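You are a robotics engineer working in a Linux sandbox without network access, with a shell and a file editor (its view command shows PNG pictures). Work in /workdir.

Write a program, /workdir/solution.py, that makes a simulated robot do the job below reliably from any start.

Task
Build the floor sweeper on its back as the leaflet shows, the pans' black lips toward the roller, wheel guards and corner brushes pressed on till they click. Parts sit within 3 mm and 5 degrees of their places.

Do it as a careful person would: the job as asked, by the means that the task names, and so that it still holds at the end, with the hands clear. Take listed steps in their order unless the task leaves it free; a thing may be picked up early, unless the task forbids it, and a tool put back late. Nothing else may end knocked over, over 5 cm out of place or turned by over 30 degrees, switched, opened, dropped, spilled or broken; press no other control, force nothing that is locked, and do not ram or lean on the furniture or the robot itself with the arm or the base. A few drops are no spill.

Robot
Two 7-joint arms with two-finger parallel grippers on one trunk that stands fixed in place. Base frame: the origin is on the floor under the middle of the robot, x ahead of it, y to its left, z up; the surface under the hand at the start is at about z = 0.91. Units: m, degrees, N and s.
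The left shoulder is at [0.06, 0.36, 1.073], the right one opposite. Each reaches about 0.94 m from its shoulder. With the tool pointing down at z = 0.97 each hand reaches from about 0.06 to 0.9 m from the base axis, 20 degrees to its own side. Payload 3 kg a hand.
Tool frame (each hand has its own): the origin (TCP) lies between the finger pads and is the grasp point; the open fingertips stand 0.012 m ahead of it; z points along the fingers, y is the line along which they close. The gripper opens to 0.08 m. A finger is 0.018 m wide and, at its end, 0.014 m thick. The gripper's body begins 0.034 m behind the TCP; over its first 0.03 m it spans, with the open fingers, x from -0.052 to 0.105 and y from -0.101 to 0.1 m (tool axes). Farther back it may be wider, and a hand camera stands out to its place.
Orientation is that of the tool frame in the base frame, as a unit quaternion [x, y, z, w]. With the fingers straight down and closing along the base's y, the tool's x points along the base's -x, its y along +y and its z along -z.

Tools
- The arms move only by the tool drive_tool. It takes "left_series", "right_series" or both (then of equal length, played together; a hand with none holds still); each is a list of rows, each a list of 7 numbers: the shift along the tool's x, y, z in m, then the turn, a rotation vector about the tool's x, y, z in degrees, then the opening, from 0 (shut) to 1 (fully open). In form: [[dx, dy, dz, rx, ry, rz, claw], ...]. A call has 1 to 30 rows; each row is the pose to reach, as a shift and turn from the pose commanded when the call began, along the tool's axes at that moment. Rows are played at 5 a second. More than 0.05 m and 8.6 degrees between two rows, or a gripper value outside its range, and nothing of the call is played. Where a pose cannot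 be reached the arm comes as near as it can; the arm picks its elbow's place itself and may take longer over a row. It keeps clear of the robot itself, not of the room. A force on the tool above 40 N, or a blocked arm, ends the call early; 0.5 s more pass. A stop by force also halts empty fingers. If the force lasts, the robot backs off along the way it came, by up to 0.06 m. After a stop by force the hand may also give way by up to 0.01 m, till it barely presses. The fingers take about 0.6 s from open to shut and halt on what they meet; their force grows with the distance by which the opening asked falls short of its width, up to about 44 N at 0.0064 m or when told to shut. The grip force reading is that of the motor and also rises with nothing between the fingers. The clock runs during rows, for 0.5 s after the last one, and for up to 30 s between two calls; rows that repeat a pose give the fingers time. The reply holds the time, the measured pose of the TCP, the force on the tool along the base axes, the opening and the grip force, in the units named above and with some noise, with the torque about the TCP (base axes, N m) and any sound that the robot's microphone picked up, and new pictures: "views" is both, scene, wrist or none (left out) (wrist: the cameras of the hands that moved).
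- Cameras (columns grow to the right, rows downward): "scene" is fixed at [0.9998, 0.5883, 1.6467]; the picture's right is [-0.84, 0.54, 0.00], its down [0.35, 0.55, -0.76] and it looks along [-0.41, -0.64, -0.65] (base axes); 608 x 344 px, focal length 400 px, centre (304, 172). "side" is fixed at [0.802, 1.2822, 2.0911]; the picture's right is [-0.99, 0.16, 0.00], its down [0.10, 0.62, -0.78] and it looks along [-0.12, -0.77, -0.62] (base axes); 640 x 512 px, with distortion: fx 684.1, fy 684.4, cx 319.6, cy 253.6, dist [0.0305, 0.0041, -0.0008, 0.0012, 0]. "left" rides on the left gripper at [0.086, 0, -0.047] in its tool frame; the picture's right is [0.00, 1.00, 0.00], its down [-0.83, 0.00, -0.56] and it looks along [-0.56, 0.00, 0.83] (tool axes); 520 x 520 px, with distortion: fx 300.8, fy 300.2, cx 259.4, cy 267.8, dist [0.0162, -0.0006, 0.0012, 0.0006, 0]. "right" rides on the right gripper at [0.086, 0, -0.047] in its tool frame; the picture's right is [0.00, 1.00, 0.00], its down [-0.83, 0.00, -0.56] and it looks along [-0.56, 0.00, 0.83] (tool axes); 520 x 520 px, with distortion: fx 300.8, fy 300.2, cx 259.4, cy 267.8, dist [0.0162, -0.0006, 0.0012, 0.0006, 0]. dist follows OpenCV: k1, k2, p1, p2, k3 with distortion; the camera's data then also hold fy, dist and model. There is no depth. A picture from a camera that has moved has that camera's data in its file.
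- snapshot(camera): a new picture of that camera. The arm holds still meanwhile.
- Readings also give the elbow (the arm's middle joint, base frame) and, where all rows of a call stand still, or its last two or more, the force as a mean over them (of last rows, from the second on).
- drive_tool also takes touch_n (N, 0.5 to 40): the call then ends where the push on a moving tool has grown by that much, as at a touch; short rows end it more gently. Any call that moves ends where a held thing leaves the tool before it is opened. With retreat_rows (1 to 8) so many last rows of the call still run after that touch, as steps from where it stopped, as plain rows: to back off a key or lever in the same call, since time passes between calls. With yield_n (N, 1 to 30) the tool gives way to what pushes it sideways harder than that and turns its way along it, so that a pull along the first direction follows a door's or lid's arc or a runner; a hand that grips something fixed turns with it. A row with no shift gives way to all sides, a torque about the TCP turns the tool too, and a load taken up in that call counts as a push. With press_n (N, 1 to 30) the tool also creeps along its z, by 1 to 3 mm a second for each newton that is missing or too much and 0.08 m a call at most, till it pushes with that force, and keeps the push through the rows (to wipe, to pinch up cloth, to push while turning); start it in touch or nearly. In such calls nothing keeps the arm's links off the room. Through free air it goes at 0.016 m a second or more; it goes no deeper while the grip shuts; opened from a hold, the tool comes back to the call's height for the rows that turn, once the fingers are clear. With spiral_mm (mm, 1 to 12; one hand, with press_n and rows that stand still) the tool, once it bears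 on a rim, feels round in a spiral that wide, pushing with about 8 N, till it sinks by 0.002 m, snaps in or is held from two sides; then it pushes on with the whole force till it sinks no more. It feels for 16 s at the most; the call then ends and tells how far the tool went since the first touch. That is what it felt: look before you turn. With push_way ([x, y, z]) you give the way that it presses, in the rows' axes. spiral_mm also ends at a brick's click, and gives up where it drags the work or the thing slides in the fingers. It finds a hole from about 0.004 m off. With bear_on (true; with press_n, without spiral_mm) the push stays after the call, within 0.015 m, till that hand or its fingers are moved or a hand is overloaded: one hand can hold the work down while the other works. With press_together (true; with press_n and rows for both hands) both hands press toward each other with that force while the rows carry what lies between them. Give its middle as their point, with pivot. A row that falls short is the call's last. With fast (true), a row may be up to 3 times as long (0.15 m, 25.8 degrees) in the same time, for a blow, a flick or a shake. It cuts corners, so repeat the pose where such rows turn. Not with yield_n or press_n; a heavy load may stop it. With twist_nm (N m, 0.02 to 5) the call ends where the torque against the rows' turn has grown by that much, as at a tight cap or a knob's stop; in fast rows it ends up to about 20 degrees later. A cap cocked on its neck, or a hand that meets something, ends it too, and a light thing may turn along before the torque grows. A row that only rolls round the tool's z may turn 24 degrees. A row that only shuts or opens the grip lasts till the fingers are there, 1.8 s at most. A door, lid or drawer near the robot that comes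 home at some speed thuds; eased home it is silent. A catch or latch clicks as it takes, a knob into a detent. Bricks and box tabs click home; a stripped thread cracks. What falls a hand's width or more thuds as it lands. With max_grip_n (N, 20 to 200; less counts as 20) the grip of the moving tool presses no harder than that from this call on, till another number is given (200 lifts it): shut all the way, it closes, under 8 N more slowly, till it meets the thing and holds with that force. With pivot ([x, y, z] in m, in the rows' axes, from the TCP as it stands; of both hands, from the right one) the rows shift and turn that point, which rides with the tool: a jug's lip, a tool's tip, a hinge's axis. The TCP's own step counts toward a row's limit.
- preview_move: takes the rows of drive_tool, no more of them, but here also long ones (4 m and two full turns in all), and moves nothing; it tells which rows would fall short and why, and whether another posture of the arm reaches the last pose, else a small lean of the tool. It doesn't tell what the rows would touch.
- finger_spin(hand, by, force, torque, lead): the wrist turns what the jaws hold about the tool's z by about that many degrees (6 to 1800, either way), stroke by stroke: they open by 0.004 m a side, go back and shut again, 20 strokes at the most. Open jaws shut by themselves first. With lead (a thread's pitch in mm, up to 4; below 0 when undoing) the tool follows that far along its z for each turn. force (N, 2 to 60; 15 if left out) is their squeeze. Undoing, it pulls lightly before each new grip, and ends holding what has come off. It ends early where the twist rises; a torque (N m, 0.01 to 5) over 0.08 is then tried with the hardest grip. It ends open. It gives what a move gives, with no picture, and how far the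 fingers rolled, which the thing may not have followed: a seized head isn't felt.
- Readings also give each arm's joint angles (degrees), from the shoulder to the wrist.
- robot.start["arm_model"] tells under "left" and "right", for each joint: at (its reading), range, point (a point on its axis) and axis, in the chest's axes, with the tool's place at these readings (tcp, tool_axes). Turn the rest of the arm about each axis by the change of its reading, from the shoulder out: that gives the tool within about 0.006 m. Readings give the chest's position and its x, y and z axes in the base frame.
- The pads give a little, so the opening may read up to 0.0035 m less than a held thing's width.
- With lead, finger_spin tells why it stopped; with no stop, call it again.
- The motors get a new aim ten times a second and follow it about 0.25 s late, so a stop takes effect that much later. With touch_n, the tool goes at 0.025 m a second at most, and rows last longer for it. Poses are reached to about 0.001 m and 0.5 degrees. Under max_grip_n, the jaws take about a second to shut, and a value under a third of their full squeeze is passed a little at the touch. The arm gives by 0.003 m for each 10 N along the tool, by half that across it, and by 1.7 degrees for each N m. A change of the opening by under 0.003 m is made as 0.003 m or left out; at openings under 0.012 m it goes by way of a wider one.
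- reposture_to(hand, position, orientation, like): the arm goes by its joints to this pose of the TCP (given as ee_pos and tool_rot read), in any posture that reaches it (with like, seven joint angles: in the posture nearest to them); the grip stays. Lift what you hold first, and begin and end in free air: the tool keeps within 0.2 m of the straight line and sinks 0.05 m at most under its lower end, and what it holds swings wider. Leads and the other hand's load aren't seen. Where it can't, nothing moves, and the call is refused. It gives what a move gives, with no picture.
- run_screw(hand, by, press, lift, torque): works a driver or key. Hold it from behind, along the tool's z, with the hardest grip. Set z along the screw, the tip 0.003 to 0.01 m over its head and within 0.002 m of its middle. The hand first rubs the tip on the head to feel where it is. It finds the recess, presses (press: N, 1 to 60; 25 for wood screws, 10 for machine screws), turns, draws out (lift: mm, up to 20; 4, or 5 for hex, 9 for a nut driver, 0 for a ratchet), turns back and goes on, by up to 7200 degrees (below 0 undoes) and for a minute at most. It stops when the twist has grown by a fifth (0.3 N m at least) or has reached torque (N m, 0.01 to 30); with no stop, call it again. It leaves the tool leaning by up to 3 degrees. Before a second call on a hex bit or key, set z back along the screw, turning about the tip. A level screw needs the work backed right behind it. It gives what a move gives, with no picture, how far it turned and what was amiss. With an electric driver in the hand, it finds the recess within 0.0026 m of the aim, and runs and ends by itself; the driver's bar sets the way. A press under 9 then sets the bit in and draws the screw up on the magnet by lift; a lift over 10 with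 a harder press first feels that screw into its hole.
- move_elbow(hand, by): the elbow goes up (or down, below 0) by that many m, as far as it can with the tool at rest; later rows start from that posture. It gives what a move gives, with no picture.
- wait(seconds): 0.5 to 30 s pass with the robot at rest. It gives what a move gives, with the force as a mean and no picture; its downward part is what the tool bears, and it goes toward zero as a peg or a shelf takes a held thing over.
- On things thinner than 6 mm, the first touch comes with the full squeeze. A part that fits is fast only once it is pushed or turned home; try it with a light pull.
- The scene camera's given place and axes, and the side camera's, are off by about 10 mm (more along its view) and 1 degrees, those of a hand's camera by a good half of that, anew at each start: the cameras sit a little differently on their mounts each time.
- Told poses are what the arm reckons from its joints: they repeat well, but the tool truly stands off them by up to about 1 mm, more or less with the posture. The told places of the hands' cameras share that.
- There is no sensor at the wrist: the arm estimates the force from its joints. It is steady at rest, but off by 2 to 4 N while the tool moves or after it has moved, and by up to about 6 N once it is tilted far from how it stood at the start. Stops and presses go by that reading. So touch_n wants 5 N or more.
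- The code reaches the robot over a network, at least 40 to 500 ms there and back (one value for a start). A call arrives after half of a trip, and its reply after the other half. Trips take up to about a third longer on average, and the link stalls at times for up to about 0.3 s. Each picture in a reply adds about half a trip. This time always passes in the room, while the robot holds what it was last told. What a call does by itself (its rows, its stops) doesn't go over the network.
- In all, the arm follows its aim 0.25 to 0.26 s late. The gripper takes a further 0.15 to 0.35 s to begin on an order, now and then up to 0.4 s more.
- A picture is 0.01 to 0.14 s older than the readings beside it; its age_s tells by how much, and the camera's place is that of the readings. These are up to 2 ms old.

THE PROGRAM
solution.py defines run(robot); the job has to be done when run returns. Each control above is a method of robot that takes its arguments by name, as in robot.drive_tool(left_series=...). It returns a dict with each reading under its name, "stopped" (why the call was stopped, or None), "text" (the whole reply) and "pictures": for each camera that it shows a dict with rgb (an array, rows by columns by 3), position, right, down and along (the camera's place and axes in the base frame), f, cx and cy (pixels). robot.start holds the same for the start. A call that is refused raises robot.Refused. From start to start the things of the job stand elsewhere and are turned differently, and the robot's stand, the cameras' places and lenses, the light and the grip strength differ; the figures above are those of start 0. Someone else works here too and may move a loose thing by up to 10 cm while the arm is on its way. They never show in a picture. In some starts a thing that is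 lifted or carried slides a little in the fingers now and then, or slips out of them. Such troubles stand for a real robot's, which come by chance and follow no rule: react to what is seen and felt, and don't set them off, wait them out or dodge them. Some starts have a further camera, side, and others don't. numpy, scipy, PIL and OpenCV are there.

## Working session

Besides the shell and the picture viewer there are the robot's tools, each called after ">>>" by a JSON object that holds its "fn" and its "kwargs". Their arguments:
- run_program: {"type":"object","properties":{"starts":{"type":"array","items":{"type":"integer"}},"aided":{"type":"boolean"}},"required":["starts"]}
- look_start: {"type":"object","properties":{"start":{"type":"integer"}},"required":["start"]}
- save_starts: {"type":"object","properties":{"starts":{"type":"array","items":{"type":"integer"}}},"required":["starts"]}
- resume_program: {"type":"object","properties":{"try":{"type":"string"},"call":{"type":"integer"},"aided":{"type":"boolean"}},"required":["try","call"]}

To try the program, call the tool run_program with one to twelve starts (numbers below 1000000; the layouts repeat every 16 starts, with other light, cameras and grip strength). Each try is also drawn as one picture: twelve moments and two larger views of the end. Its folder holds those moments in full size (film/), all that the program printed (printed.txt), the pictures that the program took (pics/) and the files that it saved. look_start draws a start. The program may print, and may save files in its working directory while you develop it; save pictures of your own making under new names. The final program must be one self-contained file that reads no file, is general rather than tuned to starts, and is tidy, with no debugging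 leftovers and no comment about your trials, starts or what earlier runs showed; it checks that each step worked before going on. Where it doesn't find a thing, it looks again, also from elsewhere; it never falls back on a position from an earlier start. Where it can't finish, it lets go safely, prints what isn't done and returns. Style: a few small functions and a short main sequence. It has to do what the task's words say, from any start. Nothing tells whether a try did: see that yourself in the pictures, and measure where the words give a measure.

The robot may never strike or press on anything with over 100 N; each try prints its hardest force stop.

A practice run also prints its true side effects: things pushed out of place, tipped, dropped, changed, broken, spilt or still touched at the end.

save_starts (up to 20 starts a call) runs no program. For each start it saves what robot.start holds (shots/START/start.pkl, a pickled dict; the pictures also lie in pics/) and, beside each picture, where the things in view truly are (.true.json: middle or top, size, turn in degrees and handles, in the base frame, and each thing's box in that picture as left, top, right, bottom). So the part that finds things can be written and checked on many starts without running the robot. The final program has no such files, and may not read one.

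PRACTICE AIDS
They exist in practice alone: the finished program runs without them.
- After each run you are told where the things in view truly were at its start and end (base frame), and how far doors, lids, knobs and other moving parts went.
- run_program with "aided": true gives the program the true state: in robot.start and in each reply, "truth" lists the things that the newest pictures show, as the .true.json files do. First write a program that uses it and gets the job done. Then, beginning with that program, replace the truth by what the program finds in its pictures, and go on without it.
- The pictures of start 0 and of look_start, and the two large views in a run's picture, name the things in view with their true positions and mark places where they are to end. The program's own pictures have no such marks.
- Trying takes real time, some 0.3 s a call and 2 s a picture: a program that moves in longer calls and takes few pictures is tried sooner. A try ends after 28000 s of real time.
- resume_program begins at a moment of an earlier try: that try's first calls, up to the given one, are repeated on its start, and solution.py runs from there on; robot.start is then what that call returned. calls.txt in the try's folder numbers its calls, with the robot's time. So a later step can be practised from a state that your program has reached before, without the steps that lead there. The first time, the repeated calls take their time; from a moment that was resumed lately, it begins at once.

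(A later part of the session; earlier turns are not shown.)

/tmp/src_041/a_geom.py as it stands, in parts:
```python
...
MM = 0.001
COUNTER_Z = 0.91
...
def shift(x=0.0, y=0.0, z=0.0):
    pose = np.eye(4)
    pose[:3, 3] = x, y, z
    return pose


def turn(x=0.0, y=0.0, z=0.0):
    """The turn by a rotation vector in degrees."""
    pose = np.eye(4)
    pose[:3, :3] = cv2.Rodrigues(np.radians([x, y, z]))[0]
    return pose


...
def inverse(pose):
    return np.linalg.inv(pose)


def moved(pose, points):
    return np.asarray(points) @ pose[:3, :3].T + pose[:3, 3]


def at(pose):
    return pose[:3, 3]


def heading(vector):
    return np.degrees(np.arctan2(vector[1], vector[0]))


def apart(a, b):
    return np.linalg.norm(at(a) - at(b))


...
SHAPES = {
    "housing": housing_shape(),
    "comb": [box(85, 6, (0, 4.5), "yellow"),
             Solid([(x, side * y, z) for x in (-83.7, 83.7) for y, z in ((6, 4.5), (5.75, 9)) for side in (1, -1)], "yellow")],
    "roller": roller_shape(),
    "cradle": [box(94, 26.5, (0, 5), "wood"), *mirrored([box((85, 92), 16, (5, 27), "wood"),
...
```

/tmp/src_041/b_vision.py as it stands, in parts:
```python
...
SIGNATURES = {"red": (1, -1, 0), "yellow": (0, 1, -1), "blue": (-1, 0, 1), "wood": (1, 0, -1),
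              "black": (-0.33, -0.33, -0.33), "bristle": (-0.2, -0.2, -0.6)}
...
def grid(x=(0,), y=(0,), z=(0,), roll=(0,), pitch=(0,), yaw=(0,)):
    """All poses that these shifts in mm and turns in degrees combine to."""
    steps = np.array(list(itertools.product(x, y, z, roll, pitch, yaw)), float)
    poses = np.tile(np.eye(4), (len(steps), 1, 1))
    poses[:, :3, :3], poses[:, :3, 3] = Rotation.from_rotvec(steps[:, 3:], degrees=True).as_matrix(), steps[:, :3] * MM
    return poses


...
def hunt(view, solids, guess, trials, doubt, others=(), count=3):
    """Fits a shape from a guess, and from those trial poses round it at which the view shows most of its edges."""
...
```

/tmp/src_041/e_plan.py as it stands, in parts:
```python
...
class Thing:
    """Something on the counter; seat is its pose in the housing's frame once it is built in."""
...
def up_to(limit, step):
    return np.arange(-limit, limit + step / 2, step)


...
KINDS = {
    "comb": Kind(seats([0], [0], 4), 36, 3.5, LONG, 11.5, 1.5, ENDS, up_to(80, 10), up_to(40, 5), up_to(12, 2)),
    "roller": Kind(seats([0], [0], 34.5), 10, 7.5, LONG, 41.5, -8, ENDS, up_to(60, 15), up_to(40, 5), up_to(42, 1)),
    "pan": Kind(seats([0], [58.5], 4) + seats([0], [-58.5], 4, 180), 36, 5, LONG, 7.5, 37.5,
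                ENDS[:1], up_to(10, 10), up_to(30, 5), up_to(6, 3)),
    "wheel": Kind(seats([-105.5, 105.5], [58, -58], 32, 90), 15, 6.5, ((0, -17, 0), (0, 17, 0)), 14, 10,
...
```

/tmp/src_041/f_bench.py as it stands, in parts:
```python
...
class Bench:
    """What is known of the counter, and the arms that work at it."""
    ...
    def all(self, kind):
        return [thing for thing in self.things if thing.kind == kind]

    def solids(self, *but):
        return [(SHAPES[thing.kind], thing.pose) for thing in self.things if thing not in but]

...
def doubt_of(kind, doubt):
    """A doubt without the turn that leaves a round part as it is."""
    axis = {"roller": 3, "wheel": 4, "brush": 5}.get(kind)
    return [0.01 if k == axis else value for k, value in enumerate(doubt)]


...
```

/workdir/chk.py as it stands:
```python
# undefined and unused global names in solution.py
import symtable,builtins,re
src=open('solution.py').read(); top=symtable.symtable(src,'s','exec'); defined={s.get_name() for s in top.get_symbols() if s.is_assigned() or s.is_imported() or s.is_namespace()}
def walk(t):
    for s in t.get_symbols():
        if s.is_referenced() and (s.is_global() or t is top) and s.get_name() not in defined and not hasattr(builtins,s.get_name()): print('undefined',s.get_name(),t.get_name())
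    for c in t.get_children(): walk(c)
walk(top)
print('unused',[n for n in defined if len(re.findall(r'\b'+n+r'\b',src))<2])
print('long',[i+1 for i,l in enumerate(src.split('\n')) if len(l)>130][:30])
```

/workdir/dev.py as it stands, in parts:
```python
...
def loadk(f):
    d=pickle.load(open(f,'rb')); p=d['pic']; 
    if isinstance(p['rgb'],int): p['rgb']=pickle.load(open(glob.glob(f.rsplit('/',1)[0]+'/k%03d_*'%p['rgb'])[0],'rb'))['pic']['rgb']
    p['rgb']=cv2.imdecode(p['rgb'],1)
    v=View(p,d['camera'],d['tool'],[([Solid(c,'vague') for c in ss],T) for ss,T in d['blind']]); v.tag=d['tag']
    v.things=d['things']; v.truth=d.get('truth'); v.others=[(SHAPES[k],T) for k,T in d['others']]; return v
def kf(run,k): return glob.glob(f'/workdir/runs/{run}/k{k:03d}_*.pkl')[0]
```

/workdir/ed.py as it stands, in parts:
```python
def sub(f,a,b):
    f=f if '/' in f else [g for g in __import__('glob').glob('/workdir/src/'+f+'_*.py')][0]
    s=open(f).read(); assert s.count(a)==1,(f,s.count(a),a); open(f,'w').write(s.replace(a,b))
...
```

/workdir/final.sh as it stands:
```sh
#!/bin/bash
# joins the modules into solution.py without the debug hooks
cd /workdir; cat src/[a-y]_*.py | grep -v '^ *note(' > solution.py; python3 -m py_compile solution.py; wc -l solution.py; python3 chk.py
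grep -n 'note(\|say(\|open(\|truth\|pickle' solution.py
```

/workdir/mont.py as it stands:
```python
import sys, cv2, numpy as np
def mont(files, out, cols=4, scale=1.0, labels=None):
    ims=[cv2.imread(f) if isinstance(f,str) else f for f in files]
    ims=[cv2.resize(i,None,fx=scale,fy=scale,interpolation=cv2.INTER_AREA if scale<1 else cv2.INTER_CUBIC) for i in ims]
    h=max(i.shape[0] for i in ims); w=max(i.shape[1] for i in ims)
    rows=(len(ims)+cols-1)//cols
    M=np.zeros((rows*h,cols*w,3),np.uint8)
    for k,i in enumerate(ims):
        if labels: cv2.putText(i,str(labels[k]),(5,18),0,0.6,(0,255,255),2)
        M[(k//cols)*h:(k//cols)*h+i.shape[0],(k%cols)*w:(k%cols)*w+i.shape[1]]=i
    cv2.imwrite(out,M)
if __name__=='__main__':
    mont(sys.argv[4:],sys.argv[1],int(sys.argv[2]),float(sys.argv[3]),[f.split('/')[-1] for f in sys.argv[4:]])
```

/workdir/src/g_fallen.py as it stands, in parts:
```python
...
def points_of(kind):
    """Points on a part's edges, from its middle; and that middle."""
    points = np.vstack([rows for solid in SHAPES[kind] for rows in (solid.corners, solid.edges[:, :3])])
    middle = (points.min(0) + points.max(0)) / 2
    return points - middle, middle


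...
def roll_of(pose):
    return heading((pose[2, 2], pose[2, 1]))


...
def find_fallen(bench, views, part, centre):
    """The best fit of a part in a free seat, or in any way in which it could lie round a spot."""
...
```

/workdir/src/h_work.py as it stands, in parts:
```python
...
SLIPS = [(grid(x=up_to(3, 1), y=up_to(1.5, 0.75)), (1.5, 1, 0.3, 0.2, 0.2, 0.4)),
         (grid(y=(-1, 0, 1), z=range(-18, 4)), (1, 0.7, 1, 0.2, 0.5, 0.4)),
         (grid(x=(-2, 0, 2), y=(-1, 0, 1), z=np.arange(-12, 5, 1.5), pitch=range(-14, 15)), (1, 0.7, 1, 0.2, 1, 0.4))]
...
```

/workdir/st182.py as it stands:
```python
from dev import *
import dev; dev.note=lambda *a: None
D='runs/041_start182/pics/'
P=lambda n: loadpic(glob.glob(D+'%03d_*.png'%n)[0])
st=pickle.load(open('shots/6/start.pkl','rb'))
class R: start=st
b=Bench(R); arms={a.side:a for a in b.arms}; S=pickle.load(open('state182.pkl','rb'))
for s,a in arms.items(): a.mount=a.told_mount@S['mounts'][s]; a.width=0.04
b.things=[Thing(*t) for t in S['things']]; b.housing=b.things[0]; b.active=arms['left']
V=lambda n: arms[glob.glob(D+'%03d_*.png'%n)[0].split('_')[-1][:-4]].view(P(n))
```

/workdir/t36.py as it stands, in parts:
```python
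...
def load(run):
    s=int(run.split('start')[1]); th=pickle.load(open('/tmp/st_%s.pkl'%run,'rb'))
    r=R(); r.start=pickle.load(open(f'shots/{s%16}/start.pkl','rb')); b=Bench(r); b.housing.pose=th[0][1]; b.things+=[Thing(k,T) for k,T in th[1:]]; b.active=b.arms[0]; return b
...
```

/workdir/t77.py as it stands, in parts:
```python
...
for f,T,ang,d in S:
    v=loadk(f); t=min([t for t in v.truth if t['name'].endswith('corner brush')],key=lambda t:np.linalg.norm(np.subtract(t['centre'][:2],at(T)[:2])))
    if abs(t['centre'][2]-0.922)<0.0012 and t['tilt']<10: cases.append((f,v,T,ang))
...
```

```bash
cd /workdir; cat > t80.py <<'E'
from dev import *
import dev,sys,re; dev.note=lambda *a: None
st=pickle.load(open('shots/6/start.pkl','rb'))
class R: start=st
cases=[]
for f in sorted(glob.glob('runs/0*/log.txt')):
    for l in open(f):
        m=re.match(r'fallen brush (\[\d.*?\]) round (\(.*?\)) (\d\.\d\d)(\(.*?\)) r(-?\d+).* T (.*)',l)
        if m and float(m[3])<0.66: cases.append((f.split('/')[1],eval(m[1]),eval(m[2]),float(m[3]),eval(m[4]),eval(m[6])))
for run,ks,c,sc,p,T in cases[int(sys.argv[1])::2][:14]:
    views=[loadk(kf(run,k)) for k in ks]; o=pickle.load(open(kf(run,ks[0]),'rb'))
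    b=Bench(R); b.things=[Thing(k,t) for k,t in o['others']]; b.housing=b.all('housing')[0]; H=b.housing.pose
    for t in b.all('brush'): t.seat=next((s for s in KINDS['brush'].seats if apart(H@s,t.pose)<0.002),None)
    part=Thing('brush',o['things'][1][1],lifted=True); out=[]
    for sig in ((-0.2,-0.2,-0.6),(1.5,1.5,-3.2)):
        SIGNATURES['bristle']=sig
        f=find_fallen(b,views,part,moved(H,np.array(c)*MM)*(1,1,0)+(0,0,COUNTER_Z)); q=moved(inverse(H)@f.pose,points_of('brush')[1])*1000
        t=min(T,key=lambda t:np.linalg.norm(q-t[0])) if T else ((0,0,0),-1)
        out.append('%.2f r%4d err %4.0f (tilt %d)'%(f.score,roll_of(f.pose),np.linalg.norm(q-t[0]),t[1]))
    print(run,*out,sep=' | ',flush=True)
E
(OMP_NUM_THREADS=1 timeout 500 python3 t80.py 0 > /tmp/o1 2>&1 &  OMP_NUM_THREADS=1 timeout 500 python3 t80.py 1 > /tmp/o2 2>&1; wait); cat /tmp/o1 /tmp/o2
```

```text
020_start65 | 0.20 r  89 err  120 (tilt 0) | 0.16 r  22 err  111 (tilt 0)
020_start67 | 0.13 r 132 err  126 (tilt 180) | 0.11 r  11 err   96 (tilt 180)
020_start69 | 0.44 r 144 err   10 (tilt 77) | 0.38 r  80 err   15 (tilt 77)
020_start69 | 0.44 r  79 err    1 (tilt 77) | 0.66 r  80 err    2 (tilt 77)
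020_start69 | 0.57 r  81 err    1 (tilt 77) | 0.65 r  80 err    1 (tilt 77)
020_start71 | 0.49 r  71 err    2 (tilt 77) | 0.66 r  77 err    3 (tilt 77)
020_start71 | 0.56 r  83 err    3 (tilt 77) | 0.65 r  83 err    3 (tilt 77)
020_start71 | 0.61 r  69 err    3 (tilt 77) | 0.63 r  69 err    3 (tilt 77)
020_start74 | 0.21 r  87 err  141 (tilt 180) | 0.21 r  87 err  139 (tilt 180)
020_start77 | 0.23 r  75 err  134 (tilt 76) | 0.21 r 129 err  133 (tilt 76)
022_start53 | 0.54 r   0 err    1 (tilt 0) | 0.77 r   3 err    2 (tilt 0)
022_start53 | 0.62 r   0 err    1 (tilt 0) | 0.71 r   0 err    1 (tilt 0)
020_start66 | 0.66 r   0 err    0 (tilt 0) | 0.77 r   0 err    0 (tilt 0)
020_start67 | 0.13 r   0 err   91 (tilt 0) | 0.12 r   0 err   92 (tilt 0)
020_start69 | 0.53 r  76 err    2 (tilt 77) | 0.66 r  75 err    2 (tilt 77)
020_start69 | 0.58 r  80 err    2 (tilt 77) | 0.67 r  80 err    2 (tilt 77)
020_start69 | 0.59 r  79 err    2 (tilt 77) | 0.68 r  79 err    3 (tilt 77)
020_start71 | 0.55 r  83 err    2 (tilt 77) | 0.66 r  83 err    3 (tilt 77)
020_start71 | 0.59 r  70 err    3 (tilt 77) | 0.67 r  83 err    3 (tilt 77)
020_start74 | 0.63 r   0 err    2 (tilt 0) | 0.80 r   0 err    2 (tilt 0)
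020_start77 | 0.22 r  78 err   60 (tilt 180) | 0.21 r  80 err   59 (tilt 180)
020_start77 | 0.61 r  74 err    3 (tilt 76) | 0.70 r  74 err    3 (tilt 76)
022_start53 | 0.48 r  60 err    3 (tilt 69) | 0.62 r  61 err    4 (tilt 69)
022_start53 | 0.65 r   0 err    2 (tilt 2) | 0.67 r   0 err    3 (tilt 2)
```

```bash
cd /workdir; python3 - <<'E'
from ed import sub
sub('b','"bristle": (-0.2, -0.2, -0.6)}','"bristle": (1.5, 1.5, -3.2)}')
E
grep -n '"bristle": (' src/b_vision.py; cat > t81.py <<'E'
from st182 import *
import sys
sh=SHAPES['brush']; WIDE=grid(x=up_to(10,1),y=up_to(1.5,0.75))
def both(v,T,others):
    level=shift(*at(v.tool))@turn(z=heading(v.tool[:3,1])-90); r=[]
    for moves,doubt in (SLIPS[0],SLIPS[1],(WIDE,SLIPS[0][1])):
        f=hunt(v,sh,T,level@moves@inverse(level)@T,doubt_of('brush',doubt),others); r.append((f.score,*((at(f.pose)-at(T))@level[:3,:3]*1000)[[0,2]]))
    return np.array(r)
if sys.argv[1]=='0':
    arms['left'].width=0.0346
    for n in (351,355,358,361):
        v=V(n); print(n,both(v,shift(*at(v.tool)-(0,0,0.0234)) if n!=358 else V(358).tool@inverse(V(351).tool)@shift(*at(V(351).tool)-(0,0,0.0234)),b.solids()).round(2).tolist())
seen=set(); n=0
for f in sorted(glob.glob('runs/0[12]*/k*_hold_brush.pkl'))[int(sys.argv[1])::2]:
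    v=loadk(f); key=tuple(at(v.camera).round(4))
    if key in seen or v.things[1][1][2,2]<0.98: continue
    seen.add(key); n+=1; r=both(v,v.things[1][1],v.others)
    if abs(r[2,1])>3:
        T=v.things[1][1]; tr=[np.subtract(t['centre'],moved(T,(0,0,.012))) for t in v.truth or [] if t['name'].endswith('corner brush')]
        level=turn(z=heading(v.tool[:3,1])-90)
        print(f[5:],r.round(2).tolist(),(min(tr,key=np.linalg.norm)@level[:3,:3]*1000).round() if tr else None,flush=True)
print(n)
E
(OMP_NUM_THREADS=1 timeout 500 python3 t81.py 0 > /tmp/o1 2>&1 &  OMP_NUM_THREADS=1 timeout 500 python3 t81.py 1 > /tmp/o2 2>&1; wait); cat /tmp/o1 /tmp/o2 | cut -c1-200
```

```text
7:              "black": (-0.33, -0.33, -0.33), "bristle": (1.5, 1.5, -3.2)}
351 [[0.05, -2.46, -0.0], [0.13, 0.02, -11.98], [0.32, -7.75, -0.01]]
355 [[0.07, -3.32, -0.01], [0.23, 0.12, -10.96], [0.51, -8.5, -0.0]]
358 [[0.16, -2.53, 0.18], [0.22, -0.09, -8.12], [0.26, -9.31, 0.26]]
361 [[0.06, -3.17, -0.0], [0.27, -0.2, -11.09], [0.3, -7.91, 0.01]]
017_start29/k237_hold_brush.pkl [[0.59, -2.96, -0.15], [0.59, -0.24, -2.97], [0.59, -3.15, 0.01]] [-4. -2.  2.]
019_start48/k343_hold_brush.pkl [[0.39, 5.3, 0.06], [0.55, 1.7, 4.39], [0.39, 5.45, -0.01]] [-3.  1.  0.]
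020_start67/k298_hold_brush.pkl [[0.44, 3.56, 0.03], [0.32, 0.75, 1.44], [0.44, 3.79, -0.09]] [-0.  0.  1.]
020_start74/k217_hold_brush.pkl [[0.09, 4.09, 0.06], [0.31, 0.73, 4.39], [0.34, 8.73, 0.12]] [-10.   1.  -1.]
020_start74/k219_hold_brush.pkl [[0.1, 4.83, 0.11], [0.33, 0.69, 4.31], [0.35, 8.85, 0.06]] [-10.   0.   0.]
020_start74/k222_hold_brush.pkl [[0.02, 1.02, -0.01], [0.24, 1.16, 5.09], [0.29, 10.69, 0.12]] [-10.   0.  -1.]
020_start74/k225_hold_brush.pkl [[0.02, 1.04, -0.0], [0.09, 0.37, 3.58], [0.33, 10.49, 0.1]] [-9.  0. -1.]
369
017_start29/k238_hold_brush.pkl [[0.59, -2.96, -0.15], [0.59, -0.24, -2.97], [0.59, -3.15, 0.01]] [-4. -2.  2.]
019_start48/k344_hold_brush.pkl [[0.39, 5.3, 0.06], [0.55, 1.7, 4.39], [0.39, 5.45, -0.01]] [-3.  1.  0.]
020_start67/k299_hold_brush.pkl [[0.44, 3.56, 0.03], [0.32, 0.75, 1.44], [0.44, 3.79, -0.09]] [-0.  0.  1.]
020_start74/k218_hold_brush.pkl [[0.09, 4.09, 0.06], [0.31, 0.73, 4.39], [0.34, 8.73, 0.12]] [-10.   1.  -1.]
020_start74/k220_hold_brush.pkl [[0.1, 4.83, 0.11], [0.33, 0.69, 4.31], [0.35, 8.85, 0.06]] [-10.   0.   0.]
020_start74/k223_hold_brush.pkl [[0.02, 1.02, -0.01], [0.24, 1.16, 5.09], [0.29, 10.69, 0.12]] [-10.   0.  -1.]
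020_start74/k226_hold_brush.pkl [[0.02, 1.04, -0.0], [0.09, 0.37, 3.58], [0.33, 10.49, 0.1]] [-9.  0. -1.]
369
```

```bash
cd /workdir; ./final.sh; diff solution.py /tmp/solution_041.py; cp solution.py /tmp/solution_043.py; rm -rf /tmp/src_043; cp -r src /tmp/src_043; cat endchk.py
```

```text
1929 solution.py
undefined self top
undefined pose top
undefined c top
undefined d top
undefined upper top
unused ['run']
long []
212c212
<               "black": (-0.33, -0.33, -0.33), "bristle": (1.5, 1.5, -3.2)}
---
>               "black": (-0.33, -0.33, -0.33), "bristle": (-0.2, -0.2, -0.6)}
# endchk.py FILE: rows "start: housing; comb; roller; 2 pans; 4 wheels; 2 guards; 4 brushes", each "x y z yaw" in mm/deg
import sys, numpy as np, itertools
SEAT=dict(comb=([(0,0)],918),roller=([(0,0)],945),pan=([(0,58.5),(0,-58.5)],938),wheel=([(a*105.5,b*58) for a in(1,-1) for b in(1,-1)],942),
          guard=([(105.5,0),(-105.5,0)],957),brush=([(a*105,b*115) for a in(1,-1) for b in(1,-1)],954))
ORDER=['comb','roller']+['pan']*2+['wheel']*4+['guard']*2+['brush']*4
for l in open(sys.argv[1]):
    if not l.strip(): continue
    s,r=l.split(':'); P=np.array([[float(v) for v in p.split()] for p in r.split(';')]); H=P[0]; best=None
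    for dy in np.arange(-.5,.51,.1):   # the told yaw is rounded to a degree
        a=np.radians(H[3]+dy); R=np.array([[np.cos(a),np.sin(a)],[-np.sin(a),np.cos(a)]]); d=[];ang=[];dz=[];used=set();lips=True
        for k,p in zip(ORDER,P[1:]):
            q=R@(p[:2]-H[:2]); e=[np.linalg.norm(q-t) for t in SEAT[k][0]]; i=int(np.argmin(e)); used.add((k,i)); d.append(e[i]); dz.append(abs(p[2]-SEAT[k][1]))
            rel=(p[3]-H[3])%360
            if k!='brush': ang.append(abs((rel+90)%180-90))
            if k=='pan': lips&=(abs((rel+180)%360-180)<90)==(q[1]>0)
        if best is None or max(d)<best[0]: best=(max(d),max(dz),max(ang),len(used),lips)
    print(s,'worst level miss %.1f mm, height miss %.0f mm, turn %.0f deg, seats filled %d/14, lips toward roller %s'%best)
```

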